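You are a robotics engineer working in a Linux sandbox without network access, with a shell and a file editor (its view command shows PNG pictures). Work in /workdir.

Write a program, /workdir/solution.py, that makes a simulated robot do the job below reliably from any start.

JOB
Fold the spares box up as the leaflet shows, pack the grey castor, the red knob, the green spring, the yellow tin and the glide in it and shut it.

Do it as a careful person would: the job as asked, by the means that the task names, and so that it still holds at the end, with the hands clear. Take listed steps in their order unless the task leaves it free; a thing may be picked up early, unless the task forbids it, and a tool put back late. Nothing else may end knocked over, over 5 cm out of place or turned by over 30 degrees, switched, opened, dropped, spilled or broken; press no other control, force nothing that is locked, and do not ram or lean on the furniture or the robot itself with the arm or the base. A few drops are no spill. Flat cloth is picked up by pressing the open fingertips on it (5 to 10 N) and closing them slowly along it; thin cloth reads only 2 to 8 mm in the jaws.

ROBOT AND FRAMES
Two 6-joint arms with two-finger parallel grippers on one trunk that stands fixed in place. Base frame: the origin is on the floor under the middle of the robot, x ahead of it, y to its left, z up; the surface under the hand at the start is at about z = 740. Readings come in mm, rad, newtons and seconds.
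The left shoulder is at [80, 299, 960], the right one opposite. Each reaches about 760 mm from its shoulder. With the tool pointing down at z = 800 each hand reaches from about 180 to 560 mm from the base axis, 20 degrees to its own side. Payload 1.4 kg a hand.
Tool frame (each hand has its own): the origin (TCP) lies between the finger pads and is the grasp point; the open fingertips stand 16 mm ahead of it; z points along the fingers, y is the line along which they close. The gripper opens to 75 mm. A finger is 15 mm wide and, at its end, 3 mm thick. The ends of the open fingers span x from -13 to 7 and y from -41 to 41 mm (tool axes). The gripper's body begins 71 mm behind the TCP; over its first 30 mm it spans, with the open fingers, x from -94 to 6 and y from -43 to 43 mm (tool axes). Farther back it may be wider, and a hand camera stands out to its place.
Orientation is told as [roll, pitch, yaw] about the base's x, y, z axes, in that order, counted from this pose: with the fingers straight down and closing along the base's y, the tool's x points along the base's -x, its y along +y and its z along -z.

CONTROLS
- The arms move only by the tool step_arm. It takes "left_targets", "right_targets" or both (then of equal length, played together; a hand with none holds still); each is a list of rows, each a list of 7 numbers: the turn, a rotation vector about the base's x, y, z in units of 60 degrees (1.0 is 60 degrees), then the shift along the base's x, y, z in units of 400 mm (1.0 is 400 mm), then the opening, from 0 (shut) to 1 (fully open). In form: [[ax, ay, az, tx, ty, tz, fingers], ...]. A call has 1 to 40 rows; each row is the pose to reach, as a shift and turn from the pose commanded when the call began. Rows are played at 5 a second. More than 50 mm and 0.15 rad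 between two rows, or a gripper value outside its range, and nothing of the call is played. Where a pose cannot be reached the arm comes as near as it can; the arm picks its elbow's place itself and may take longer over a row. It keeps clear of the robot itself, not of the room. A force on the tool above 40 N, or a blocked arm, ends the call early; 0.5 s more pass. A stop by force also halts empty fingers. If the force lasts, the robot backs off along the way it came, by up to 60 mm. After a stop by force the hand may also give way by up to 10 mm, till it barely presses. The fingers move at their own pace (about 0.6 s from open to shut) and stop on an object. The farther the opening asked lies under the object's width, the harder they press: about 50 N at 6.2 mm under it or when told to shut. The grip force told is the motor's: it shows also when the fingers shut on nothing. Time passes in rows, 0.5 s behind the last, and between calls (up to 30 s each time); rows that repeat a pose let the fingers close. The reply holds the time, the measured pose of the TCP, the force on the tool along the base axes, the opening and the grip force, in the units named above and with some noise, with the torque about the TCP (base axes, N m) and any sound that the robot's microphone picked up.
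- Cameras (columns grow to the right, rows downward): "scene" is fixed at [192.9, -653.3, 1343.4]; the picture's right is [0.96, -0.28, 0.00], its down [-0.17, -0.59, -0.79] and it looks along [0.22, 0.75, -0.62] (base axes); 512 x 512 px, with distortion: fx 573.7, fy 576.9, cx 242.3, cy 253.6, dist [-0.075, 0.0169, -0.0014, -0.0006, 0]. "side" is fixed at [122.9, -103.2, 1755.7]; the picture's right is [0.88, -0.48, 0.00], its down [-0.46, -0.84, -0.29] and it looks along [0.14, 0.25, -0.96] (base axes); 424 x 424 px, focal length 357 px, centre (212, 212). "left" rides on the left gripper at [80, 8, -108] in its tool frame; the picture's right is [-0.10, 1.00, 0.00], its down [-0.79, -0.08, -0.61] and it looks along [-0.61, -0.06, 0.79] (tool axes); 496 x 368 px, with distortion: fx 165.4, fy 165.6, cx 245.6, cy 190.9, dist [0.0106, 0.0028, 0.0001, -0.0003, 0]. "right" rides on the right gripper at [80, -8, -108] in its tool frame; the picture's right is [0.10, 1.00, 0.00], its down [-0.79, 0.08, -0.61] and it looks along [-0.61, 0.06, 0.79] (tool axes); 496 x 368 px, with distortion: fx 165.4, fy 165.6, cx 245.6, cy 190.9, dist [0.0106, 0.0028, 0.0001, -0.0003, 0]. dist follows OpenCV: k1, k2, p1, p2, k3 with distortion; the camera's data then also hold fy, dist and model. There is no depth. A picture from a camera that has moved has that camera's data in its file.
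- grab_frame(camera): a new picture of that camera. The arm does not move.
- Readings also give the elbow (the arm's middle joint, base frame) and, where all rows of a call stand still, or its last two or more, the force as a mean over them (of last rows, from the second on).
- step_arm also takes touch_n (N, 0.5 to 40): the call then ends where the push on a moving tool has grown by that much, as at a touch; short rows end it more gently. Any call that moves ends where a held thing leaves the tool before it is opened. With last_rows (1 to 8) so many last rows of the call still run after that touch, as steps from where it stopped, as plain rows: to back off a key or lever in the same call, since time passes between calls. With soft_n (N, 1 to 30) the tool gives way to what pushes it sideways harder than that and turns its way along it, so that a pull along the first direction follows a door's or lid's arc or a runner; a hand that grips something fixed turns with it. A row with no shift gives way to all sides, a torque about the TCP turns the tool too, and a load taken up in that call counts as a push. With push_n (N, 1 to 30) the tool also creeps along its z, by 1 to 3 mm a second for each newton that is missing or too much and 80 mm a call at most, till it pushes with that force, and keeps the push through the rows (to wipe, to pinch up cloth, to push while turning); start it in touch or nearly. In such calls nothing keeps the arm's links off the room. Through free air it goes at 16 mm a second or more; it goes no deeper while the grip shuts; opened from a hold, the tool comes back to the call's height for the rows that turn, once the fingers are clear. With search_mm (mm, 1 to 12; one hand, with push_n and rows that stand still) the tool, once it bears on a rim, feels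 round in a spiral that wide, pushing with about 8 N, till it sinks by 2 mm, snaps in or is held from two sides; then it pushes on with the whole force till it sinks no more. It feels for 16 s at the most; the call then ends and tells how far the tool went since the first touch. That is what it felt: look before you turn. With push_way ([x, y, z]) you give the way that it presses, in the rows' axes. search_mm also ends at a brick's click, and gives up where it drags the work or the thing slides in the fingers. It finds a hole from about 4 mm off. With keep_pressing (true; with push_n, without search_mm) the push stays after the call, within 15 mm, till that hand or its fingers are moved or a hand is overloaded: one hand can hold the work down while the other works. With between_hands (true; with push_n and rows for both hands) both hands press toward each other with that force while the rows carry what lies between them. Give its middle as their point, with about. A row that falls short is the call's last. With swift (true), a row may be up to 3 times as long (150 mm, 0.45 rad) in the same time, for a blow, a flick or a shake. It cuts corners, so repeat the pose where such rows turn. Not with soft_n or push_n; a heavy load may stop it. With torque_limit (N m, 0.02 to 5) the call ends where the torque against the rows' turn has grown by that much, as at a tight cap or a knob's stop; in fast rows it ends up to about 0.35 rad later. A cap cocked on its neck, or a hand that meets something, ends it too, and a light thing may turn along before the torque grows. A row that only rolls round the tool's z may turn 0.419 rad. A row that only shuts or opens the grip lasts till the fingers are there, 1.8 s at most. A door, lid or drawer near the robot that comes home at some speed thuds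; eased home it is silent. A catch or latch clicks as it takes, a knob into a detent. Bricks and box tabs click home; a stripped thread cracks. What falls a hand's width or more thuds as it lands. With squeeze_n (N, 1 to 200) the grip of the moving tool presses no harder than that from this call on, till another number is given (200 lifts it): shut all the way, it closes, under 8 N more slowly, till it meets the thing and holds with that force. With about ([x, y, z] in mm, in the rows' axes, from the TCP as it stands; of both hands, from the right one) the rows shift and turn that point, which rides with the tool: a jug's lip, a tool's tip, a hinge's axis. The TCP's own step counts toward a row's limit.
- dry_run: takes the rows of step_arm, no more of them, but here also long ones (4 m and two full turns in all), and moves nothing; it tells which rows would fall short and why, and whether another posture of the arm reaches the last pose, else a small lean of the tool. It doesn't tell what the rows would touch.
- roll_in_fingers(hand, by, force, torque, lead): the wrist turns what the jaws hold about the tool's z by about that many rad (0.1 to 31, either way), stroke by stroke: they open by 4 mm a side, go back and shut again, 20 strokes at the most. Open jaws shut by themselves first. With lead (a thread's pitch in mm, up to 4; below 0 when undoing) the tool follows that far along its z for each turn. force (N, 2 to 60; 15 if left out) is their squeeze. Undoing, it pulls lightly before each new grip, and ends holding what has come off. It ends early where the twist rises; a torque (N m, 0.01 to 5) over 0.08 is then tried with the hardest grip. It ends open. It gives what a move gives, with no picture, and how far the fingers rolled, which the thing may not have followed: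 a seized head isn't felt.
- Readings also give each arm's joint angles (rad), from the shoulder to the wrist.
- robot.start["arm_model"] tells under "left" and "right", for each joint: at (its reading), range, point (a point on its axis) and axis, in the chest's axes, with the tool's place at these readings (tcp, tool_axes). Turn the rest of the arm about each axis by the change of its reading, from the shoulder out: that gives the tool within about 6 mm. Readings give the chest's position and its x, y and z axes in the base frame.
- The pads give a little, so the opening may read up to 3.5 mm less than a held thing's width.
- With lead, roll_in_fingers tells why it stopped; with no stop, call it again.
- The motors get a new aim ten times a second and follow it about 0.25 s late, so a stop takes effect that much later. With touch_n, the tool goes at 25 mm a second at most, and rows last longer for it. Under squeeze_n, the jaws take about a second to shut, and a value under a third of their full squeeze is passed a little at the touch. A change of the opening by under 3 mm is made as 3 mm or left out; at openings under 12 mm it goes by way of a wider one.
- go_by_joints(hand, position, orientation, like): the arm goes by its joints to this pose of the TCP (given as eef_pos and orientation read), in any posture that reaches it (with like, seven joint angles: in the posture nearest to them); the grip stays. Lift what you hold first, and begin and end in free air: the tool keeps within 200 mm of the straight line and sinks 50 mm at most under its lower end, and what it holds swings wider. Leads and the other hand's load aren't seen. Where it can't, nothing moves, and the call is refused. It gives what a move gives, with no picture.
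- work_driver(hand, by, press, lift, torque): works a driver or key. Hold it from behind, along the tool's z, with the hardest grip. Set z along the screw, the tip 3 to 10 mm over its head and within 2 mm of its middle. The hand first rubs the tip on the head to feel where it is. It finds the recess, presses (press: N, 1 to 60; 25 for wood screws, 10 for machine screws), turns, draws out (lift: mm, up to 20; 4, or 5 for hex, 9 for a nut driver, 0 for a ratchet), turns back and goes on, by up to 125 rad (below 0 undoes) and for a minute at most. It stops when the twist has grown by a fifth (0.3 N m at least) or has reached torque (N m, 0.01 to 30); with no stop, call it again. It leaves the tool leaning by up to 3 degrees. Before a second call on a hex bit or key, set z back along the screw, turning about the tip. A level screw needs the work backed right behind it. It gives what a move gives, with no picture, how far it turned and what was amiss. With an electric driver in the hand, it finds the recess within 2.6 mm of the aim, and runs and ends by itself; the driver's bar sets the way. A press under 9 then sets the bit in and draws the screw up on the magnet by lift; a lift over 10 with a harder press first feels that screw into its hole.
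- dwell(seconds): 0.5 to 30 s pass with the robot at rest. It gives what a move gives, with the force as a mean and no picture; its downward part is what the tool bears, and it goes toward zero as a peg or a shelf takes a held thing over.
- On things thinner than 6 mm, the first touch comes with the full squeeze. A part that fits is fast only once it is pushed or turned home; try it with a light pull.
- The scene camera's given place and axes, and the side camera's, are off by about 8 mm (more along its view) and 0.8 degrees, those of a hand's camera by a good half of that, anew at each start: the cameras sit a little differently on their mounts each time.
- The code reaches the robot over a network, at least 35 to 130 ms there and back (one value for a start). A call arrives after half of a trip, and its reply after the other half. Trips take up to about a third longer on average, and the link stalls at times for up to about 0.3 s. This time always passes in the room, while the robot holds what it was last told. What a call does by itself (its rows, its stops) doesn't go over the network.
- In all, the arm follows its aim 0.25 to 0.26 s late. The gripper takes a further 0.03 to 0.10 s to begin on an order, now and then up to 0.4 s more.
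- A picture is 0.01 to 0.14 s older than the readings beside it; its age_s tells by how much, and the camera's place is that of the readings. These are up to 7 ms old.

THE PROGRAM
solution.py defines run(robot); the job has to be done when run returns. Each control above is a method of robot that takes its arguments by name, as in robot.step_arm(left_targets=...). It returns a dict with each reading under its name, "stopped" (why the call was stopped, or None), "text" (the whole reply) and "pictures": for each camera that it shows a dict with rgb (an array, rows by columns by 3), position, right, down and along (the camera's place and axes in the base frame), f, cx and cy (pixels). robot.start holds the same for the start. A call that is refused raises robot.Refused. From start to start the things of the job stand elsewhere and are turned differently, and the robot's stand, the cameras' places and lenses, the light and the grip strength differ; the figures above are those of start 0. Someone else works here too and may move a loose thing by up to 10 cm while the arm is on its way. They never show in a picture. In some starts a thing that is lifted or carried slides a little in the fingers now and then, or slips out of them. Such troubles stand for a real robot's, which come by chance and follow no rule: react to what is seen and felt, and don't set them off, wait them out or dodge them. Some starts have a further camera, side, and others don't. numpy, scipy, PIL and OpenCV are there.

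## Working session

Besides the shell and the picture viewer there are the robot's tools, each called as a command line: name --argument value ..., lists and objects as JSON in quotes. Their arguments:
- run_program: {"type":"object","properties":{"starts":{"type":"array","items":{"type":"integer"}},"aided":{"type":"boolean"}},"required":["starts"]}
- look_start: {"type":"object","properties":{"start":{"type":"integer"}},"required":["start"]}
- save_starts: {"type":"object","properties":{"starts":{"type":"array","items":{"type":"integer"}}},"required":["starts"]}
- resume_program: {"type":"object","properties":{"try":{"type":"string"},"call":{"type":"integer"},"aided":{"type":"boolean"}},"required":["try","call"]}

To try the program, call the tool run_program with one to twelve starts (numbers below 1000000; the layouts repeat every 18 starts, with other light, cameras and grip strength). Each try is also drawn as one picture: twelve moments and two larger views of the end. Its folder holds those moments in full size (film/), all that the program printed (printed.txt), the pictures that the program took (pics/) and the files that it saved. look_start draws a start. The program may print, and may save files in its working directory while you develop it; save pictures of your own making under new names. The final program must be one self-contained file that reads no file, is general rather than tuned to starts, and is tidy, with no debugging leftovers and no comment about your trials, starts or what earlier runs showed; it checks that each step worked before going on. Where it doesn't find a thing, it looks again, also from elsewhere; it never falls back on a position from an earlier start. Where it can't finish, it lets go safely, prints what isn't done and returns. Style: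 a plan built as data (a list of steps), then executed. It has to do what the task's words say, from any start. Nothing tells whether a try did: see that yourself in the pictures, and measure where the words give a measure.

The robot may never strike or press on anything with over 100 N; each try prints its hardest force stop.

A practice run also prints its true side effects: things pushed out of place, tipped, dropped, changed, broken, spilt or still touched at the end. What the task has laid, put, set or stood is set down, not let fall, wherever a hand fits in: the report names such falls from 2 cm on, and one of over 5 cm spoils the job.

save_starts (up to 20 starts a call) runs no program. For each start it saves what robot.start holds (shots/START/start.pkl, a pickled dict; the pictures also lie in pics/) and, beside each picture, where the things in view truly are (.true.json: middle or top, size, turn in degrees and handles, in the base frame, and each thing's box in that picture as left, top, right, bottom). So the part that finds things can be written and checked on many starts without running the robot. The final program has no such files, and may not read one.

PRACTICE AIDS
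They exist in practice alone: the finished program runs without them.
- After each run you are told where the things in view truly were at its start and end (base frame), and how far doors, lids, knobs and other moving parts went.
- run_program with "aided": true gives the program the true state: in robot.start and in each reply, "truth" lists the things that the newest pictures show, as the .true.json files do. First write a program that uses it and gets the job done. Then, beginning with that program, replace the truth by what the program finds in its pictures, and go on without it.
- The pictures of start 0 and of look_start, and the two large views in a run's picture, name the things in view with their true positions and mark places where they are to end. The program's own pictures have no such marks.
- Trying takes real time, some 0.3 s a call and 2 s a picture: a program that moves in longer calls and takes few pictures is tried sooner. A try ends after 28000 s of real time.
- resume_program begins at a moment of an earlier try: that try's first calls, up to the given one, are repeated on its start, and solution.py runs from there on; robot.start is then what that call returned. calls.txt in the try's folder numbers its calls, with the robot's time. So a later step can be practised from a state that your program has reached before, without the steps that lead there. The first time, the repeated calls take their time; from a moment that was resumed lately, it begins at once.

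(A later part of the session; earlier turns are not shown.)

View /workdir/tmp/m.jpg

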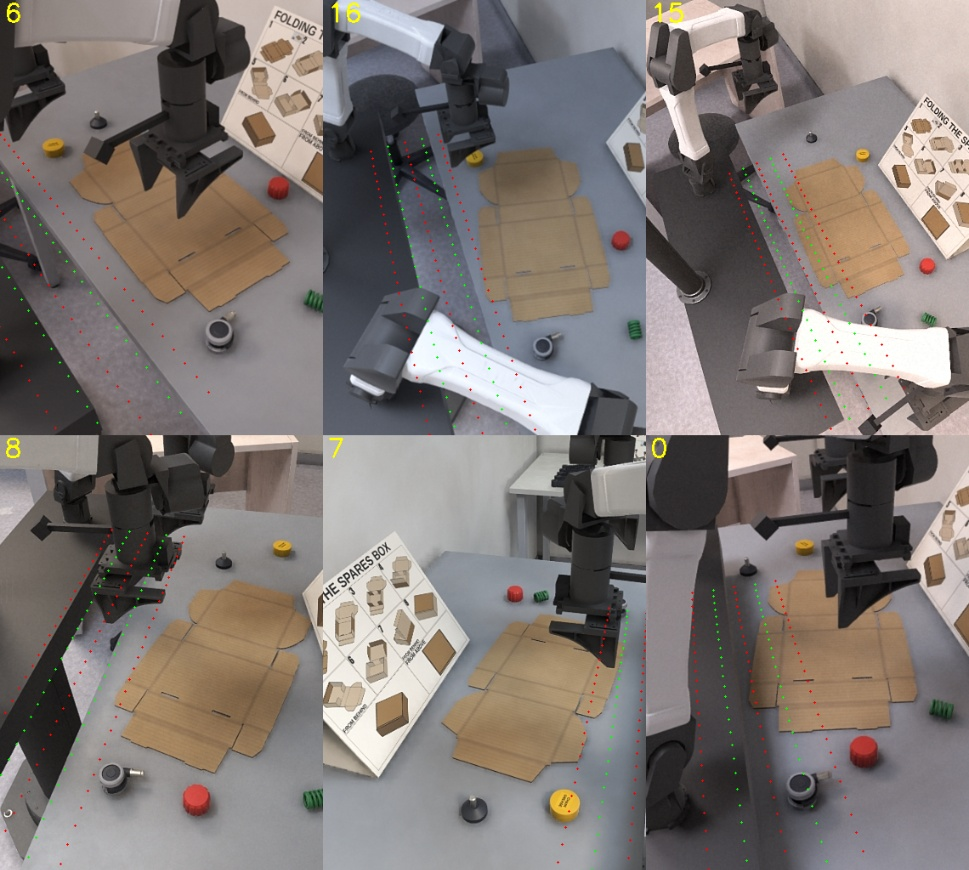

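```bash
cd /workdir; wc -l src/*.py dev/harness.py; cat src/a_base.py src/b_arm.py
```

```text
   208 src/a_base.py
   215 src/b_arm.py
   247 src/c_sight.py
   262 src/d_plan.py
   306 src/e_find.py
   333 src/e_move.py
   298 src/f_fold.py
   137 src/g_lid.py
   209 src/h_job.py
   154 dev/harness.py
  2369 total
"""Folds the spares box as its leaflet shows, packs the five spares and shuts it.

Lengths are mm, forces N, angles of creases degrees. The box frame has its origin on the table
under the middle of the base, x towards a side wall and y towards the lid.
"""
import copy
import functools
import itertools
from dataclasses import dataclass, field, replace

import cv2
import numpy as np
from scipy.sparse.csgraph import dijkstra
from scipy.spatial.transform import Rotation

TABLE = 740.0
UP = np.array([0.0, 0.0, 1.0])
rad = np.radians


class Trouble(Exception):
    """A step did not go as planned."""


class NoRoom(Trouble):
    """No way was found for the hands to do something."""


# ---------------------------------------------------------------- geometry

def spin(axis, angle):
    """Rotation(s) about the x (0), y (1) or z (2) axis."""
    c, s = np.cos(angle), np.sin(angle)
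    i, j = (axis + 1) % 3, (axis + 2) % 3
    R = np.zeros(np.shape(angle) + (3, 3))
    R[..., axis, axis] = 1
    R[..., i, i], R[..., i, j], R[..., j, i], R[..., j, j] = c, -s, s, c
    return R


def turn(vector):
    return cv2.Rodrigues(np.array(vector, float))[0]


def rotvec(R):
    return Rotation.from_matrix(R).as_rotvec()


def vec(x, y, z):
    return np.stack(np.broadcast_arrays(x, y, z), -1).astype(float)


def times(R, v):
    v = np.asarray(v, float)
    return v @ R.T if R.ndim == 2 else (R @ v[..., None])[..., 0]


def rigid(R=np.eye(3), p=(0, 0, 0)):
    T = np.zeros(np.broadcast_shapes(R.shape[:-2], np.shape(p)[:-1]) + (4, 4))
    T[..., :3, :3], T[..., :3, 3], T[..., 3, 3] = R, p, 1
    return T


def shift(x, y, z):
    return rigid(p=vec(x, y, z))


def apply(T, points):
    return times(T[..., :3, :3], points) + T[..., :3, 3]


def inverse(T):
    R = np.swapaxes(T[..., :3, :3], -1, -2)
    return rigid(R, -times(R, T[..., :3, 3]))


def nudge(x):
    return rigid(turn(x[3:6]), x[:3])


def gap(A, B):
    """Distance and angle between two poses."""
    return np.linalg.norm(B[:3, 3] - A[:3, 3]), np.linalg.norm(rotvec(B[:3, :3] @ A[:3, :3].T))


def blend(A, B, u):
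    R = turn(u * rotvec(B[:3, :3] @ A[:3, :3].T)) @ A[:3, :3]
    return rigid(R, A[:3, 3] + u * (B[:3, 3] - A[:3, 3]))


def flat_pose(x, y, yaw):
    return rigid(spin(2, yaw), vec(x, y, TABLE))


def moved(planes, T):
    """The planes (outward normal, offset) of a convex solid after a rigid motion."""
    normals = planes[:, :3] @ T[:3, :3].T
    return np.hstack([normals, planes[:, 3:] + normals @ T[:3, 3:]])


def beyond(points, planes):
    """For each plane, how far the points lie outside it."""
    planes = planes.astype(points.dtype)
    return (planes[:, :3] @ points.reshape(-1, 3).T - planes[:, 3:]).reshape(len(planes), *points.shape[:-1])


def solid_distance(points, planes):
    return beyond(points, planes).max(0)


def grid(*axes):
    return np.array(list(itertools.product(*axes)), float)


# ---------------------------------------------------------------- the blank

HALF = 1.5   # half the thickness of the card
WALL = 53.0  # from the crease at a wall's foot to the one at its top


@dataclass
class Panel:
    """A convex piece of card; it lies `way` from its crease, which is `offset` from the origin."""
    parent: str
    way: tuple
    offset: float
    corners: np.ndarray

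    def __post_init__(self):
        V = np.array(self.corners, float)
        if np.sum(V[:, 0] * np.roll(V[:, 1], -1) - V[:, 1] * np.roll(V[:, 0], -1)) < 0:
            V = V[::-1]
        self.corners = V
        sides = np.roll(V, -1, 0) - V
        lengths = np.hypot(*sides.T)
        sides = sides / lengths[:, None]
        normals = vec(sides[:, 1], -sides[:, 0], 0)
        self.planes = np.vstack([[0, 0, 1, HALF], [0, 0, -1, HALF],
                                 np.c_[normals, np.sum(normals[:, :2] * V, 1)]])
        self.edge_points = np.array([[*(a + d * t), z, *d, 0] for a, d, n in zip(V, sides, lengths)
                                     for t in np.arange(min(5, n / 2), n - 1, 6) for z in (HALF, -HALF)])
        self.width = (V @ self.way).max() - self.offset
        self.length = np.ptp(V @ self.way[::-1])


def make_panels():
    def band(x0, y0, x1, y1):
        return [(x0, y0), (x1, y1), (-x1, y1), (-x0, y0)]

    panels = {'base': Panel('', (0, 0), 0, band(96.6, -76.5, 96.6, 76.5)),
              'front': Panel('base', (0, -1), 76.5, band(96.6, -76.5, 96.6, -129.5)),
              'top': Panel('front', (0, -1), 129.5, band(93.8, -129.5, 93.8, -136.6)),
              'inner': Panel('top', (0, -1), 136.6, band(93.8, -136.6, 90.9, -189.2)),
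              'back': Panel('base', (0, 1), 76.5, band(96.6, 76.5, 96.6, 129.5)),
              'lid': Panel('back', (0, 1), 129.5, band(92.9, 129.5, 92.9, 273.4)),
              'flap': Panel('lid', (0, 1), 272.5, band(87.2, 273.4, 75.4, 317.2))}
    tab = np.array([(36, -189.2), (36, -192.1), (68, -192.1), (68, -189.2)])
    side = np.array([(96.6, -73.3), (149.8, -73.3), (149.8, 73.3), (96.6, 73.3)])
    ear = np.array([(99.5, 73.3), (147.9, 73.3), (147.9, 113.9), (138, 133.7), (99.5, 133.7)])
    wing = np.array([(92.9, 135.5), (107, 141.3), (122, 157.7), (137, 185.3), (137, 248.7), (92.9, 266.2)])
    for s, name in ((1, 'right '), (-1, 'left ')):
        panels[name + 'tab'] = Panel('inner', (0, -1), 189.2, tab * [s, 1])
        panels[name + 'side'] = Panel('base', (s, 0), 96.6, side * [s, 1])
        panels[name + 'back ear'] = Panel(name + 'side', (0, 1), 73.3, ear * [s, 1])
        panels[name + 'front ear'] = Panel(name + 'side', (0, -1), 73.3, ear * [s, -1])
        panels[name + 'wing'] = Panel('lid', (s, 0), 92, wing * [s, 1])
    return panels


PANELS = make_panels()
CREASES = [name for name in PANELS if name != 'base' and not name.endswith('tab')]


def panel_frames(folds):
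    """For each panel, the map from the flat blank (z = 0 in mid card) to the box frame."""
    frames = {'base': shift(0, 0, HALF)}
    for name, panel in list(PANELS.items())[1:]:
        x, y = panel.way
        hinge = vec(x, y, 0) * panel.offset
        R = turn(vec(y, -x, 0) * rad(folds.get(name, 0.0)))
        frames[name] = frames[panel.parent] @ rigid(R, hinge - R @ hinge)
    return frames


def crease_frame(name):
    """On the flat blank: origin on the panel's crease, x along the panel, z up."""
    x = vec(*PANELS[name].way, 0)
    return rigid(np.c_[x, np.cross(UP, x), UP], x * PANELS[name].offset)


def rest_after(fold):
    """The angle that a crease springs back to."""
    return max(0.0, 0.59 * (fold - 15.5), fold - 69)


def crease_moment(name, angle, rest):
    """N mm to hold a crease, which now rests at `rest`, at this angle."""
    farthest = min(max(rest, 0) / 0.59 + 15.5, max(rest, 0) + 69)
    share = np.clip((angle - rest) / (farthest - rest), 0, 1)
    ears = np.interp(angle, [130, 150], [0, 230]) if name.endswith('side') else 0  # their roots meet the walls
    share *= 0.5 if name in ('top', 'inner') else 1
    return PANELS[name].length * (1.5 + 0.0116 * max(angle, farthest)) * share + ears


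def card_distance(points, name, frame):
    """Distance of points from a panel."""
    out = np.maximum(beyond(points, moved(PANELS[name].planes, frame)), 0)
    return np.sqrt((out[0] + out[1]) ** 2 + out[2:].max(0) ** 2)
from a_base import *
# ---------------------------------------------------------------- the arms

DOWN = np.diag([-1.0, 1.0, -1.0])
LOWEST = np.array([-2.583, -1.536, 0.38, -1.536, 0.035, -2.059])
HIGHEST = np.array([3.019, 2.059, 3.054, 1.536, 3.107, 2.059])
STIFFNESS = np.array([75, 72, 75, 21, 18, 15.0])      # N m / rad of the servos
DRAG = np.array([3.5, 10, 7, 5, 6, 6]) * 1e-3         # rad by which friction makes a joint trail
FLEX = np.array([1, 1.2, 0.5, 5, 7, 3]) * 1e-3        # rad / N m that the encoders do not see
PLAY = np.array([2.6, 0.6, 0, 0, 1, 0.7]) * 1e-3      # rad of backlash
LINK_WEIGHTS = np.array([0, 1.4, 1, 0.45, 0.4, 0.75]) * 9.81
TIP = np.array([0, 0, 16.0])
OPEN = 75.0


def chain(side, q):
    """Points on the six joint axes, the axes, and the tool's pose. side: 1 left, -1 right."""
    q = np.moveaxis(q, -1, 0)
    A0 = spin(2, q[0])
    A1 = A0 @ spin(1, q[1])
    A2 = A1 @ spin(1, q[2] - np.pi / 2)
    A3 = A2 @ spin(1, q[3] - np.pi / 2)
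    A4 = A3 @ spin(0, np.pi / 2 - q[4])
    A5 = A4 @ spin(2, -q[5])
    steps = [0 * A0[..., 0] + [60, -300, 960], A0 @ [20, 0, 0], A1 @ [0, 0, 264], A2 @ [245, 0, 60],
             A3 @ [0, 0, -74], 0 * A0[..., 0], A5 @ [-44, 0, -166.3]]
    mirror = np.array([1, -side, 1])
    points = np.cumsum(np.stack(steps, -2), -2) * mirror
    axes = np.stack([A0[..., 2], A0[..., 1], A0[..., 1], A0[..., 1], -A3[..., 0], -A4[..., 2]], -2)
    R = A5 @ DOWN * np.outer(mirror, mirror)
    return points[..., :6, :], axes * mirror * -side, rigid(R, points[..., 6, :])


def joints_of(side, T):
    """Joint angles for tool pose(s); beyond its reach the elbow comes out over-stretched."""
    mirror = np.array([1, -side, 1])
    M = T[..., :3, :3] * np.outer(mirror, mirror) @ DOWN
    wrist = T[..., :3, 3] * mirror + M @ [44, 0, 166.3] - [60, -300, 960]
    q0 = np.arctan2(wrist[..., 1], wrist[..., 0])
    N = spin(2, -q0) @ M
    pitch = np.arctan2(N[..., 0, 2], N[..., 2, 2])
    out = np.hypot(wrist[..., 0], wrist[..., 1]) - 20 + 74 * np.sin(pitch)
    up = wrist[..., 2] + 74 * np.cos(pitch)
    upper, fore = 264.0, np.hypot(245, 60)
    cosine = (out ** 2 + up ** 2 - upper ** 2 - fore ** 2) / (2 * upper * fore)
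    bend = np.arccos(np.clip(cosine, -1, 1))
    q1 = np.arctan2(out, up) - np.arctan2(fore * np.sin(bend), upper + fore * np.cos(bend))
    q2 = bend + np.arctan2(60, 245) - np.maximum(cosine - 1, 0)
    return np.stack([q0, q1, q2, pitch - q1 - q2 + np.pi, np.arccos(np.clip(-N[..., 1, 2], -1, 1)),
                     -np.arctan2(N[..., 1, 0], N[..., 1, 1])], -1)


def joint_room(q):
    return np.minimum(q - LOWEST, HIGHEST - q).min(-1)


def hand(yaw, lean_x=0.0, lean_y=0.0):
    """Tool orientation: fingers down, turned by yaw, then their tips swung towards +x and +y."""
    return spin(1, -rad(lean_x)) @ spin(0, rad(lean_y)) @ spin(2, rad(yaw)) @ DOWN


def place(R, point, at=TIP):
    """The tool pose with orientation R that has the tool's point `at` at `point`."""
    return rigid(R, np.asarray(point, float) - times(R, at))


class Arm:
    """Turns true poses and wanted forces into rows for a soft arm with calibration errors.

    The calibration holds six joint offsets, the camera's mount and the pose of the arm's foot.
    """

    def __init__(self, name, reply, calibration):
        self.name, self.side = name, 1 if name == 'left' else -1
        self.calibration = calibration
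        self.heading = np.zeros(6)
        self.at, self.load, self.bulk = TIP, None, 0.0
        self.home = place(hand(15 * self.side), [290, 400 * self.side, 930])
        self.read(reply)
        self.opening = OPEN
        self.restart()

    def read(self, reply):
        R = Rotation.from_euler('xyz', reply[self.name + '_orientation']).as_matrix() @ DOWN
        self.told = rigid(R, reply[self.name + '_eef_pos'])
        self.force = np.array(reply[self.name + '_force'], float)
        self.width = float(reply[self.name + '_width'])

    def restart(self):
        """Take the measured pose as the commanded one."""
        self.rows, self.push = [], np.zeros(6)
        self.aim = self.last_row = self.told
        self.plan = self.pose()
        self.q = self.joints(self.plan)

    def foot(self, calibration):
        centre = np.array([60, 300 * self.side, 960.0])
        R = turn(calibration[15:18])
        return rigid(R, centre + calibration[12:15] - R @ centre)

    def joints(self, T):
        return joints_of(self.side, inverse(self.foot(self.calibration)) @ T)

    def yielding(self, q, push, at):
        """What the joints give unseen under weight and push, and the torques of the push."""
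        P, Z, T = chain(self.side, q)
        lever = apply(T, at)[..., None, :] - P
        torque = np.sum(np.cross(Z, lever) * push[..., None, :3] + Z * push[..., None, 3:], -1) * 1e-3
        centres = (P + P[..., [0, 2, 3, 4, 4, 5], :]) / 2
        centres[..., 5, :] += 70 * Z[..., 5, :]
        carried = np.triu(np.ones((6, 6))) * LINK_WEIGHTS
        moment = carried @ centres - P * carried.sum(1)[:, None]
        weight = (moment[..., 0] * Z[..., 1] - moment[..., 1] * Z[..., 0]) * 1e-3
        return FLEX * (weight - torque) - PLAY * np.clip(self.heading + torque / 0.3, -1, 1), torque

    def aim_joints(self, q, push, at):
        give, torque = self.yielding(q, push, at)
        return q - self.calibration[:6] - give + torque / STIFFNESS

    def softness(self, T, at=TIP):
        """The matrix of how far (mm / N) a point of the tool gives way."""
        P, Z, tool = chain(self.side, self.joints(T))
        speed = np.cross(Z, apply(tool, at)[..., None, :] - P)
        return np.swapaxes(speed, -1, -2) @ (speed / STIFFNESS[:, None]) * 1e-3

    def firmest(self, T, at=TIP):
        """The hardest press downwards that does not take the aim so far off that the arm counts as blocked."""
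        return np.minimum(19, 88 / np.linalg.norm(self.softness(T, at)[..., 2], axis=-1))

    def bent_joints(self):
        q = joints_of(self.side, self.told)
        return q + self.yielding(q, self.push, self.at)[0]

    def pose(self, calibration=None, bent=None):
        """Where the tool truly is."""
        calibration = self.calibration if calibration is None else calibration
        bent = self.bent_joints() if bent is None else bent
        return self.foot(calibration) @ chain(self.side, bent + calibration[:6])[2]

    def add(self, q, push):
        self.heading = np.clip(self.heading + 3 * (q - self.q) / DRAG, -1, 1)
        aim = self.aim_joints(q, push, self.at) + DRAG * self.heading
        if joint_room(aim) < -0.03:
            raise Trouble(f'the {self.name} arm cannot reach')
        T = chain(self.side, aim)[2]
        distance, angle = gap(self.last_row, T)
        n = int(max(distance / 48, angle / 0.145)) + 1
        self.rows += [(blend(self.last_row, T, k / n), self.opening) for k in range(1, n + 1)]
        self.last_row, self.q = T, q

    def go(self, T, push=(), opening=None, at=None, step=30.0):
        """Queue a straight move of the tool's point `at`, ending with this force and torque there."""
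        push = np.r_[push, np.zeros(6 - len(push))]
        self.opening = self.opening if opening is None else opening
        self.at = self.at if at is None else at
        point = rigid(p=self.at)
        distance, angle = gap(self.plan @ point, T @ point)
        n = int(max(distance / step, angle / 0.12, np.linalg.norm((push - self.push)[:3]) / 4.5)) + 1
        for u in np.arange(1, n + 1) / n:
            pose = blend(self.plan @ point, T @ point, u) @ inverse(point)
            self.add(self.joints(pose), self.push + u * (push - self.push))
        self.plan, self.push = T, push
        return self

    def swing(self, path):
        """Queue a free move through these joint angles."""
        self.push = np.zeros(6)
        for q in path:
            self.add(q, self.push)
        self.plan = self.foot(self.calibration) @ chain(self.side, self.q)[2]
        return self

    def wait(self, rows=1, opening=None):
        self.opening = self.opening if opening is None else opening
        self.rows += [(self.last_row, self.opening)] * rows
        return self

    def rise(self, height):
        return self.go(self.plan).go(shift(0, 0, height) @ self.plan)


def beads(a, b, n):
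    return np.linspace(a, b, n)


def finger_beads():
    """Spheres (x, y, z, radius) that fill one shut finger, from its tip up."""
    rows = []
    for depth, n in ((2, 2), (11, 3), (23, 4), (38, 5), (56, 5), (74, 5)):
        taper = np.interp(np.linspace(0, 1, n), [0, 0.35, 1], [0.3 if depth > 30 else 0.12, 0.28, 0.12])
        radius = (3.5 + depth * taper) / 2
        x = np.linspace(7 - radius[0], -8 - 1.08 * depth + radius[-1], n)
        rows.append(np.c_[x, radius, np.full(n, 16 - depth), radius])
    return np.vstack(rows)


FINGER = finger_beads()
BODY = np.vstack([beads((-10, -29, -86, 23), (-76, -26, -86, 23), 3), beads((-10, 29, -86, 23), (-76, 26, -86, 23), 3),
                  beads((-44, 0, -115, 33), (-44, 0, -175, 33), 3), beads((10, 0, -125, 14), (86, 0, -116, 20), 4)])
TIP_BEADS = np.flatnonzero(np.tile(FINGER[:, 2] > 0, 2))
PAD_BEADS = np.flatnonzero(np.tile(FINGER[:, 2] > -45, 2))
RADII = np.r_[FINGER[:, 3], FINGER[:, 3], BODY[:, 3], [36] * 2, [38] * 5, [42, 48, 52], [50, 46, 44, 44]]


def arm_beads(side, q, opening):
    """Centres of the spheres (RADII) that fill fingers, hand, wrist and arm."""
    P, Z, T = chain(side, q)
    finger = FINGER[:, :3] + vec(0, np.asarray(opening)[..., None] / 2, 0)
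    tool = np.concatenate([finger, finger * [1, -1, 1], np.broadcast_to(BODY[:, :3], finger.shape[:-2] + (len(BODY), 3))], -2)
    shoulder, elbow, fore, wrist = (P[..., k:k + 1, :] for k in (1, 2, 3, 4))
    forward = Z[..., 4:5, :] * side
    return np.concatenate([tool @ np.swapaxes(T[..., :3, :3], -1, -2) + T[..., None, :3, 3],
                           wrist + forward * [[45], [70]], wrist + (fore - wrist) * [[0.55], [1]],
                           fore + (elbow - fore) * np.linspace(0.15, 1, 6)[:, None],
                           elbow + (shoulder - elbow) * np.linspace(0.18, 0.72, 4)[:, None]], -2)
```

```bash
cd /workdir; cat src/c_sight.py
```

```text
from b_arm import *
# ---------------------------------------------------------------- seeing the card

MOUNT = {'left': rigid(turn([-0.4967, -0.5469, 1.6024]), [79.8, 7.7, -107.7]),
         'right': rigid(turn([-0.5342, -0.4843, 1.4156]), [79.8, -7.7, -107.7])}
OPEN_TIPS = np.array([[6, -40, 16.5], [6, 40, 16.5]])


class Lens:
    """A picture with its camera model."""

    def __init__(self, picture, gains, arm):
        self.arm, self.bent, self.hidden = arm, None, None
        self.image = (picture['rgb'] * gains).astype(np.float32)
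        self.size = np.array(self.image.shape[1::-1])
        self.focal = np.array([picture['f'], picture.get('fy', picture['f'])])
        self.centre = np.array([picture['cx'], picture['cy']])
        self.dist = np.array(picture.get('dist', np.zeros(5)), float)
        U, _, V = np.linalg.svd(np.c_[picture['right'], picture['down'], picture['along']])
        self.pose = rigid(U @ V, picture['position'])

    def warp(self, n):
        x, y = n[..., 0], n[..., 1]
        r = np.minimum(x * x + y * y, 6.0)
        k1, k2, p1, p2, k3 = self.dist
        gain = 1 + r * (k1 + r * (k2 + r * k3))
        return np.stack([x * gain + 2 * p1 * x * y + p2 * (r + 2 * x * x),
                         y * gain + p1 * (r + 2 * y * y) + 2 * p2 * x * y], -1)

    def pixels(self, points):
        return self.warp(points[..., :2] / np.maximum(points[..., 2:], 1.0)) * self.focal + self.centre

    def rays(self, pixels):
        n = warped = (np.asarray(pixels, float) - self.centre) / self.focal
        for _ in range(5):
            n = n + warped - self.warp(n)
        return vec(n[..., 0], n[..., 1], 1)

    def shows(self, points, border=6):
        pixels = self.pixels(points)
        inside = (pixels > border).all(-1) & (pixels < self.size - 1 - border).all(-1)
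        return (points[..., 2] > 25) & inside & (sample(self.hidden, pixels) < 0.01)

    def hide(self, centres, radii, solid):
        """Mark the part of the picture that these spheres and this convex solid cover."""
        pixels = np.stack(np.meshgrid(*[np.arange(1.5, n, 4) for n in self.size]), -1)
        rays, centres = self.rays(pixels).reshape(-1, 3), apply(inverse(self.pose), centres)
        distance = np.linalg.norm(centres, axis=1)
        radii, apart = radii + 2 + 0.03 * distance, distance > radii + 32
        covered = rays @ centres[apart].T > np.outer(np.linalg.norm(rays, axis=1), np.sqrt((distance ** 2 - radii ** 2)[apart]))
        covered = covered.any(1) | (hit(moved(solid, inverse(self.pose)), rays) < np.inf)
        self.hidden = cv2.resize(np.float32(covered.reshape(pixels.shape[:2])), tuple(self.size))


def white_balance(picture):
    """Gains that take out a hand camera's colour cast, judged by the gripper's grey body."""
    grey = picture['rgb'][290:360, 200:300].mean((0, 1))
    return np.array([1.035, 1.02, 0.965]) * grey.mean() / grey


def sample(image, pixels):
    flat = pixels.astype(np.float32).reshape(len(pixels), -1, 2)
    values = cv2.remap(image, flat[..., 0], flat[..., 1], cv2.INTER_LINEAR, borderMode=cv2.BORDER_REPLICATE)
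    return values.reshape(pixels.shape[:-1] + image.shape[2:])


def warmth(rgb):
    return (rgb[..., 0] - rgb[..., 2]) / (rgb[..., 0] + rgb[..., 2] + 10)


def hit(planes, rays):
    """Depth at which rays from the origin enter a convex solid."""
    slope = planes[:, :3] @ rays.T
    t = planes[:, 3:] / np.where(abs(slope) < 1e-9, 1e-9, slope)
    enter, leave = np.where(slope < 0, t, -np.inf).max(0), np.where(slope >= 0, t, np.inf).min(0)
    return np.where((enter < leave) & (enter > 0), enter, np.inf)


def cast(frames, rays):
    """Depth of the first panel on each ray; frames map the panels to the camera."""
    return np.min([hit(moved(PANELS[name].planes, T), rays) for name, T in frames.items()], 0)


EDGE_POINTS = np.vstack([panel.edge_points for panel in PANELS.values()])
EDGE_OWNER = np.repeat(np.arange(len(PANELS)), [len(panel.edge_points) for panel in PANELS.values()])


def edge_points(frames, index=slice(None), ahead=0.0):
    T = np.array(list(frames.values()))[EDGE_OWNER[index]]
    return apply(T, EDGE_POINTS[index, :3] + ahead * EDGE_POINTS[index, 3:])


def silhouette(lens, frames, every=1):
    """The edge points on the card's outline in a picture: their numbers, pixels and outward normals."""
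    points = edge_points(frames)
    pixels = lens.pixels(points)
    along = lens.pixels(edge_points(frames, ahead=1.0)) - pixels
    length = np.hypot(*along.T)
    index = np.flatnonzero(lens.shows(points) & (length * points[:, 2] / lens.focal[0] > 0.25))[::every]
    pixels, normals = pixels[index], along[index, ::-1] * [1, -1] / length[index, None]
    card = np.array([cast(frames, lens.rays(pixels + normals * k)) < np.inf for k in (-5, -2.5, -0.15, 0.15, 2.5, 5)])
    outward, inward = card[:3].all(0) & ~card[3:].any(0), card[3:].all(0) & ~card[:3].any(0)
    normals[inward] *= -1
    keep = outward | inward
    return index[keep], pixels[keep], normals[keep]


def find_edges(image, pixels, normals, span):
    """How far along each normal the card ends against the table, and whether it was seen to."""
    span = span[:, None]
    reach = np.ceil(span.max())
    k = np.arange(-reach - 3, reach + 4.0)
    lines = pixels[:, None] + normals[:, None] * k[:, None]
    colour = np.mean([sample(image, lines + normals[:, None, ::-1] * [-j, j]) for j in (-1.2, 0, 1.2)], 0)
    u = colour[..., 0] - colour[..., 2]
    fall = (u[:, :-4] + 1.5 * u[:, 1:-3] - 1.5 * u[:, 3:-1] - u[:, 4:]) / 2.5
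    inner, outer, here, k = colour[:, :-6], colour[:, 6:], fall[:, 1:-1], k[3:-3]
    good = ((here >= fall[:, :-2]) & (here > fall[:, 2:]) & (here > 12) & (abs(k) <= span) & (warmth(inner) > 0.09)
            & (warmth(outer) < np.minimum(warmth(inner) - 0.12, 0.08)))
    score = good * np.minimum(here, 45) * np.exp(-0.7 * (k / span) ** 2)
    best = score.argmax(1)
    a, b, c = (fall[np.arange(len(pixels)), best + j] for j in range(3))
    return k[best] + np.clip(0.5 * (a - c) / np.minimum(a - 2 * b + c, -1e-6), -0.5, 0.5), score.max(1) > 0


def find_fingertip(grey, pixel, r=14):
    """The pixel of the dark fingertip near this one, if it stands against an even background."""
    u, v = pixel.astype(int)
    patch = grey[v - r:v + r + 8, u - r:u + r + 1]
    light, dark = np.median(patch[:r // 2]), np.percentile(patch[-8:], 15)
    if light < 1.5 * dark + 10:
        return None
    count, labels = cv2.connectedComponents((patch < (light + dark) / 2).astype(np.uint8))
    finger = (labels == np.bincount(labels[-1], minlength=count)[1:].argmax() + 1).astype(np.uint8)
    top = np.flatnonzero(finger.any(1))[0]
    near = cv2.dilate(finger, np.ones((5, 5)))
    ring = (cv2.dilate(near, np.ones((5, 5))) > near)[:top + 8]
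    core = cv2.erode(finger, np.ones((3, 3)))[top + 4:top + 9] > 0
    if not 4 < top < len(patch) - 9 or not core.any():
        return None
    around = patch[:top + 8][ring]
    light = np.median(around)
    if around.std() > 0.08 * light:
        return None
    cover = np.clip((light - patch) / (light - np.median(patch[top + 4:top + 9][core])), 0, 1) * near
    widths = cover.sum(1)
    row = np.interp(2.0, np.maximum.accumulate(widths[:top + 6]), np.arange(top + 6))
    middles = cover @ np.arange(2 * r + 1) / np.maximum(widths, 1e-6)
    return np.array([u - r + np.interp(row + np.arange(2, 6), np.arange(len(patch)), middles).mean(), v - r + row])


def slopes(function, x, index):
    """Jacobian of a function with respect to some entries of x."""
    value = function(x)
    J = np.zeros((len(value), len(x)))
    for i in index:
        J[:, i] = (function(x + 1e-5 * (np.arange(len(x)) == i)) - value) / 1e-5
    return J


class Belief:
    """Kalman filter for the box's place, its creases, both arms' calibration and one picture's jitter."""

    PLACE = np.arange(3)
    FOLDS = np.arange(3, 3 + len(CREASES))
    ARM = {'left': FOLDS[-1] + 1 + np.arange(18), 'right': FOLDS[-1] + 19 + np.arange(18)}
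    JITTER = FOLDS[-1] + 37 + np.arange(6)

    def __init__(self):
        self.x = np.zeros(self.JITTER[-1] + 1)
        self.P = np.eye(len(self.x)) * 0.2 ** 2
        for index in self.ARM.values():
            self.expect(index, [0, -0.011, 0.012] + [0] * 11 + [-2, 0, -0.014, 0],
                        [0.01, 0.012, 0.015, 0.035, 0.03, 0.05, 4, 4, 5] + [0.008] * 3 + [5, 5, 5, 0.008, 0.008, 0.003])

    def box(self, x=None):
        return flat_pose(*(self.x if x is None else x)[self.PLACE])

    def folds(self, x=None):
        return dict(zip(CREASES, (self.x if x is None else x)[self.FOLDS]))

    def expect(self, index, value, deviation):
        self.x[index] = value
        self.P[index, :] = self.P[:, index] = 0
        self.P[index, index] = np.square(deviation)

    def expect_folds(self, folds, deviation):
        self.expect(self.FOLDS[[CREASES.index(name) for name in folds]], list(folds.values()), deviation)

    def loosen(self, mm):
        self.P[self.PLACE, self.PLACE] += np.square([mm, mm, mm / 150])

    def camera(self, lens, x):
        arm, calibration = lens.arm, x[self.ARM[lens.arm.name]]
        return arm.pose(calibration, lens.bent) @ MOUNT[arm.name] @ nudge(calibration[6:12]) @ nudge(x[self.JITTER])

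    def see_fingertips(self, lens):
        index = self.ARM[lens.arm.name][6:12]
        for tip in OPEN_TIPS:
            def pixel(x):
                return lens.pixels(apply(inverse(MOUNT[lens.arm.name] @ nudge(x[index])), tip))

            seen = find_fingertip(lens.image.mean(2), pixel(0 * self.x))
            if seen is None:
                continue
            J, error = slopes(pixel, self.x, index), seen - pixel(self.x)
            S = J @ self.P @ J.T + 0.25 * np.eye(2)
            if error @ np.linalg.solve(S, error) < 14:
                gain = self.P @ J.T @ np.linalg.inv(S)
                self.x, self.P = self.x + gain @ error, self.P - gain @ S @ gain.T

    def see_card(self, lens):
        """Fit the card's outline to a picture; returns the share of the outline that was found."""
        self.expect(self.JITTER, 0, [0.7] * 3 + [0.002] * 3)
        x, C, W, share = self.x.copy(), self.P, np.linalg.inv(self.P), np.nan

        def view(x):
            return inverse(self.camera(lens, x)) @ self.box(x)

        for round_ in range(7):
            V, frames = view(x), panel_frames(self.folds(x))
            index, pixels, normals = silhouette(lens, {name: V @ T for name, T in frames.items()})
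            if len(index) < 8:
                break

            def across(V, points):
                return np.sum(lens.pixels(apply(V, points)) * normals, 1)

            points = edge_points(frames, index)
            J = (slopes(lambda x: across(view(x), points), x, np.r_[self.PLACE, self.ARM[lens.arm.name], self.JITTER])
                 + slopes(lambda x: across(V, edge_points(panel_frames(self.folds(x)), index)), x, self.FOLDS))
            doubt = np.maximum(np.sum(J @ self.P * J, 1) * 0.36 ** round_, np.sum(J @ C * J, 1))
            span = np.clip(2.5 * np.sqrt(doubt), 3, 28)
            offset, found = find_edges(lens.image, pixels, normals, span)
            J, offset, span, change = J[found], offset[found], span[found], np.zeros(len(x))
            for k in (2, 3, 5):
                scale = np.maximum(span / k, 0.6)
                weight = 0.2 / scale ** 2 / (1 + ((offset - J @ change) / scale) ** 2) ** 1.5
                H = W + J.T @ (J * weight[:, None])
                change = np.linalg.solve(H, J.T @ (weight * offset) - W @ (x - self.x))
            x, C = x + change, np.linalg.inv(H)
            tolerance = np.maximum(1.2, 1.8 * lens.focal[0] / apply(V, points[found])[:, 2])
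            share = np.sum(abs(offset - J @ change) < tolerance) / len(index)
        self.x, self.P = x, (C + C.T) / 2
        lens.pose = self.camera(lens, x)
        self.x[self.JITTER] = 0
        return share
```

```bash
cd /workdir; cat src/d_plan.py
```

```text
from c_sight import *
# ---------------------------------------------------------------- choosing and making moves

SHELF = np.array([[1, 0, 0, 172], [0, 1, 0, 425], [0, -1, 0, 425], [0, 0, 1, 853], [0, 0, -1, -795.0]])
UNLIMITED = 200


@dataclass
class Move:
    """A waypoint of a stroke. Pose, push and point hold one entry for each option of the stroke."""
    pose: np.ndarray
    opening: float = 0.0
    force: np.ndarray = (0.0, 0.0, 0.0)
    torque: np.ndarray = (0.0, 0.0, 0.0)
    at: np.ndarray = (0.0, 0.0, 16.0)
    folds: dict = field(default_factory=dict)   # creases that the stroke has bent by then
    touches: tuple = ()                         # panels or spares that the pads may touch
    box: np.ndarray = None                      # where the stroke has dragged the box by then
    grip: float = 0.0                           # how far under `opening` the jaws are asked to go
    step: float = 30.0
    pause: int = 0
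    cost: np.ndarray = 0.0                      # how little each option is liked

    def push(self):
        return np.concatenate(np.broadcast_arrays(self.force, self.torque), -1).astype(float)


@dataclass
class Stroke:
    """The ways to do one thing: rows of options, and an arm's moves for such rows."""
    options: np.ndarray
    moves: callable
    mismatch: callable = None  # of a hold: how badly each row suits the working hand's option


def penalty(margin):
    return np.where(margin > 0, np.exp(-np.maximum(margin, 0)), np.inf)


def arm_gap(one, many):
    """Least distance of one arm's beads from each set of the other's."""
    one, many = (np.float32(points - [350, 0, 850]) for points in (one, many))
    square = (many * many).sum(-1)[..., None] + (one * one).sum(-1) - 2 * many @ one.T
    return (np.sqrt(np.maximum(square, 0)) - np.float32(RADII[:, None] + RADII)).min((1, 2))


class Hands:
    """Both arms, what is known of the table, and moves that keep clear of it."""

    def __init__(self, robot):
        self.robot, self.belief = robot, Belief()
        self.arms = [Arm(name, robot.start, self.belief.x[Belief.ARM[name]]) for name in ('left', 'right')]
        self.gains = {arm: white_balance(robot.start['pictures'][arm.name]) for arm in self.arms}
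        self.spares, self.packed, self.obstacles, self.clicks = {}, [], [], 0
        self.sights = {arm: Lens(robot.start['pictures'][arm.name], 1, arm) for arm in self.arms}
        for arm, lens in self.sights.items():
            lens.pose = arm.plan @ MOUNT[arm.name]
            lens.hide(self.shapes(arm, arm.q, 0)[0], RADII, SHELF)

    def other(self, arm):
        return self.arms[arm is self.arms[0]]

    def call(self, control, **arguments):
        return getattr(self.robot, control)(**arguments)

    def play(self, **options):
        """Play the queued rows of both arms together."""
        queues = {arm: arm.rows for arm in self.arms if arm.rows}
        for arm in self.arms:
            arm.rows = []
        count = max(map(len, queues.values()), default=0)
        for first in range(0, count, 40):
            parts = {arm: [rows[min(k, len(rows) - 1)] for k in range(first, min(count, first + 40))]
                     for arm, rows in queues.items()}
            targets = {arm.name + '_targets': [[*rotvec(T[:3, :3] @ arm.aim[:3, :3].T) / rad(60),
                                                *(T[:3, 3] - arm.aim[:3, 3]) / 400, opening / OPEN]
                                               for T, opening in part] for arm, part in parts.items()}
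            try:
                reply = self.call('step_arm', **targets, **options)
            except self.robot.Refused as refusal:
                for arm in parts:
                    arm.restart()
                raise Trouble(f'a move was refused: {refusal}') from None
            for arm in self.arms:
                arm.read(reply)
            for arm, part in parts.items():
                arm.aim = part[-1][0]
            self.clicks += reply['text'].count('click')
            if reply['stopped'] or 'out of reach' in reply['text']:
                for arm in parts:
                    arm.restart()
                raise Trouble(f'a move was cut short: {reply["stopped"] or "out of reach"}')

    def level(self):
        """Let the arm with fewer queued rows wait for the other."""
        for arm in self.arms:
            arm.wait(max(len(self.other(arm).rows) - len(arm.rows), 0))

    def picture(self, arm):
        lens = Lens(self.call('grab_frame', camera=arm.name)['pictures'][arm.name], self.gains[arm], arm)
        arm.told = lens.pose @ inverse(MOUNT[arm.name])
        lens.bent = arm.bent_joints()
        if arm.width > OPEN - 1:
            self.belief.see_fingertips(lens)
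        lens.pose = self.belief.camera(lens, self.belief.x)
        bodies = [self.shapes(each, each.joints(each.pose()), each.width)[0] for each in self.arms]
        lens.hide(np.vstack(bodies), np.tile(RADII, 2), SHELF + [0, 0, 0, 10])
        return lens

    def fit(self, lenses):
        """Learn from these pictures if they show the card about where it is thought to be; says whether they do."""
        belief = copy.deepcopy(self.belief)
        shares = [share for share in map(belief.see_card, lenses) if share >= 0]
        if shares and np.mean(shares) < 0.5:
            return False
        self.belief = belief
        for arm in self.arms:
            arm.calibration = belief.x[Belief.ARM[arm.name]]
        return True

    def look(self, arm):
        lens = self.picture(arm)
        if not self.fit([lens]):
            raise Trouble('the box is not where it was')
        return lens

    def shapes(self, arm, q, opening, push=np.zeros(6), at=TIP):
        """Beads of the arm as it stands, beads as its controller sees it, and the room left to its joints."""
        aim = arm.aim_joints(q, push, at)
        real = apply(arm.foot(arm.calibration), arm_beads(arm.side, q, opening))
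        return real, arm_beads(arm.side, aim, opening), joint_room(aim)

    def margins(self, shapes, folds={}, touches=(), box=None, bulk=0.0):
        """Clearances, each in units of what is comfortable; `bulk` is how far a load stands out from the fingertips."""
        real, aimed, room = shapes
        tips, pads = np.zeros((2, len(RADII)), np.float32)
        tips[TIP_BEADS] = pads[PAD_BEADS] = 999
        radii = RADII + bulk * (tips > 0)
        card, things = np.full((2,) + real.shape[:-1], 999, np.float32)
        local = np.float32(apply(inverse(self.belief.box() if box is None else box), real))
        for name, frame in panel_frames(self.belief.folds() | folds).items():
            card = np.minimum(card, card_distance(local, name, frame) + pads * (name in touches))
        for name, spare in self.spares.items():
            if spare.pose is not None:
                things = np.minimum(things, spare.distance(real) + pads * (name in touches))
        for planes in self.obstacles:
            things = np.minimum(things, (solid_distance(real, planes) - RADII - 6) / 2 + RADII)
        clearances = [(card - 1, 5), (things - 1, 5), (real[..., 2] - TABLE + tips * (bulk == 0), 3),
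                      (np.minimum(solid_distance(real, SHELF), solid_distance(aimed, SHELF)) - 2, 5)]
        return np.stack([room / 0.06] + [(d - radii).min(-1) / unit for d, unit in clearances], -1)

    def rate(self, arm, moves):
        """The options of a stroke that can be made: their numbers, their costs and their beads at each move."""
        count = max(len(move.pose) for move in moves)
        joints = [np.broadcast_to(arm.joints(move.pose), (count, 6)) for move in moves]
        keep = np.flatnonzero(joint_room(np.array(joints)).min(0) > -0.05)
        cost, shapes = np.zeros((len(keep), 5)), []
        for move, q in zip(moves, joints):
            if not len(keep):
                break
            push, at = np.broadcast_to(move.push(), (count, 6)), np.broadcast_to(move.at, (count, 3))
            shape = self.shapes(arm, q[keep], move.opening, push[keep], at[keep])
            cost = np.maximum(cost, penalty(self.margins(shape, move.folds, move.touches, move.box)))
            good = np.isfinite(cost).all(1)
            keep, cost, shapes = keep[good], cost[good], [s[:, good] for s in shapes + [np.array(shape[:2])]]
        return keep, cost.sum(1) + np.broadcast_to(sum(move.cost for move in moves), count)[keep], np.array(shapes)

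    def choose(self, stroke, hold=None, arms=None):
        """The least cost of a stroke, its arm and option, and the other arm's option for holding meanwhile."""
        best, choice = np.inf, None
        for arm in arms or self.arms:
            moves = stroke.moves(arm, stroke.options)
            keep, cost, shapes = self.rate(arm, moves)
            if not len(keep):
                continue
            if hold is None:
                if cost.min() < best:
                    best, choice = cost.min(), (arm, stroke.options[keep[cost.argmin()]], None)
                continue
            holding = hold.moves(self.other(arm), hold.options)
            holding += [replace(holding[-1], folds=move.folds, cost=0) for move in moves if move.folds]
            held, held_cost, held_shapes = self.rate(self.other(arm), holding)
            for i in np.argsort(cost)[:200 * bool(len(held))]:
                total = cost[i] + held_cost + hold.mismatch(hold.options[held], stroke.options[keep[i]])
                crowding = np.zeros(len(held))
                for shape in shapes[::-1, :, i]:
                    for k in (0, 1):
                        j = np.flatnonzero(total + crowding < best)
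                        crowding[j] = np.maximum(crowding[j], penalty((arm_gap(shape[k], held_shapes[-1, k, j]) - 5) / 8))
                j = np.argmin(total + crowding)
                if total[j] + crowding[j] < best:
                    best, choice = total[j] + crowding[j], (arm, stroke.options[keep[i]], hold.options[held[j]])
        return best, choice

    def clearances(self, arm, q, opening):
        """The margins of an arm in free air, and last its margin from the other arm."""
        other = self.other(arm)
        beside, shapes = self.shapes(other, other.q, other.width, other.push, other.at), self.shapes(arm, q, opening)
        apart = np.minimum(arm_gap(beside[0], shapes[0]), arm_gap(beside[1], shapes[1]))
        return np.c_[self.margins(shapes, bulk=arm.bulk), (apart - (5 if other.push.any() else 25)) / 8]

    def route(self, arm, goal, opening):
        """The legs, in joint angles, of a free way to a pose, or None; the opening changes after the first leg."""
        margins = functools.partial(self.clearances, arm)

        def toll(q, room):
            height = chain(arm.side, q)[2][:, 2, 3] - TABLE
            return 0.1 + np.exp(-np.clip(room / 3, -2, None)).sum(1) + height / 500 * (arm.load is not None)

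        start, end = arm.joints(np.array([arm.plan, goal]))
        first, last = margins(start[None], arm.width)[0], margins(end[None], opening)[0]
        allowed = np.minimum(0, np.minimum(first, np.r_[last[:-1], 0]) - 0.3)
        spread = grid((230, 330, 450), np.array([0, 130, 260, 400]) * arm.side, (830, 900, 970))
        vias = [[arm.home], *[place(T[:3, :3], spread) for T in (arm.plan, goal)],
                *[shift([0, 0, 0, -60], np.array([0, 0, 80, 0]) * arm.side, [45, 110, 30, 30]) @ T for T in (arm.plan, goal)]]
        vias = np.vstack([(start + end) / 2, arm.joints(np.vstack(vias))])
        nodes = np.vstack([start, end, vias[(margins(vias, opening) >= allowed).all(1)]])
        rows = np.ceil(np.max(abs(nodes[:, None] - nodes) / [0.06, 0.07, 0.09, 0.11, 0.11, 0.13], -1) + 1e-6)
        tolls = toll(nodes, margins(nodes, opening))
        cost, legs = rows * np.minimum(tolls[:, None], tolls) + 0.2, {}
        cost[0, 1] = np.inf
        while True:
            before, way = dijkstra(cost, indices=0, return_predecessors=True)[1], [1]
            if before[1] < 0:
                return None
            while way[0]:
                way.insert(0, before[way[0]])
            if all(leg in legs for leg in zip(way, way[1:])):
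                return [legs[leg] for leg in zip(way, way[1:])]
            for i, j in zip(way, way[1:]):
                if (i, j) not in legs:
                    legs[i, j] = q = np.linspace(nodes[i], nodes[j], int(rows[i, j]) + 1)[1:]
                    room = margins(q, opening if i else arm.width)
                    cost[i, j] = toll(q, room).sum() + 0.2 if (room >= allowed).all() else np.inf

    def travel(self, arm, goal, opening=None, ask=True):
        """Queue a move through free air; the other arm makes way if it has to."""
        opening, other = arm.opening if opening is None else opening, self.other(arm)
        legs = self.route(arm, goal, opening)
        if legs is None and ask and not other.push.any():
            self.travel(other, other.home, ask=False)
            self.play()
            legs = self.route(arm, goal, opening)
        if legs is None:
            raise Trouble(f'no free way for the {arm.name} arm')
        arm.swing(legs[0])
        arm.opening = opening
        return arm.swing(np.vstack(legs[1:]))

    def park(self, arm):
        if gap(arm.plan, arm.home)[0] > 25:
            self.travel(arm, arm.home)
            self.play()

    def follow(self, arm, moves, holder=None):
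        """Queue a stroke; the hand that holds the work leans against its sideways push."""
        for move in moves:
            arm.go(move.pose, move.push(), max(move.opening - move.grip, 0), np.array(move.at), move.step)
            arm.wait(move.pause)
            if holder:
                holder.wait(max(0, len(arm.rows) - len(holder.rows) - 1))
                holder.go(holder.plan, np.r_[-0.45 * move.push()[:2], holder.push[2]])
```

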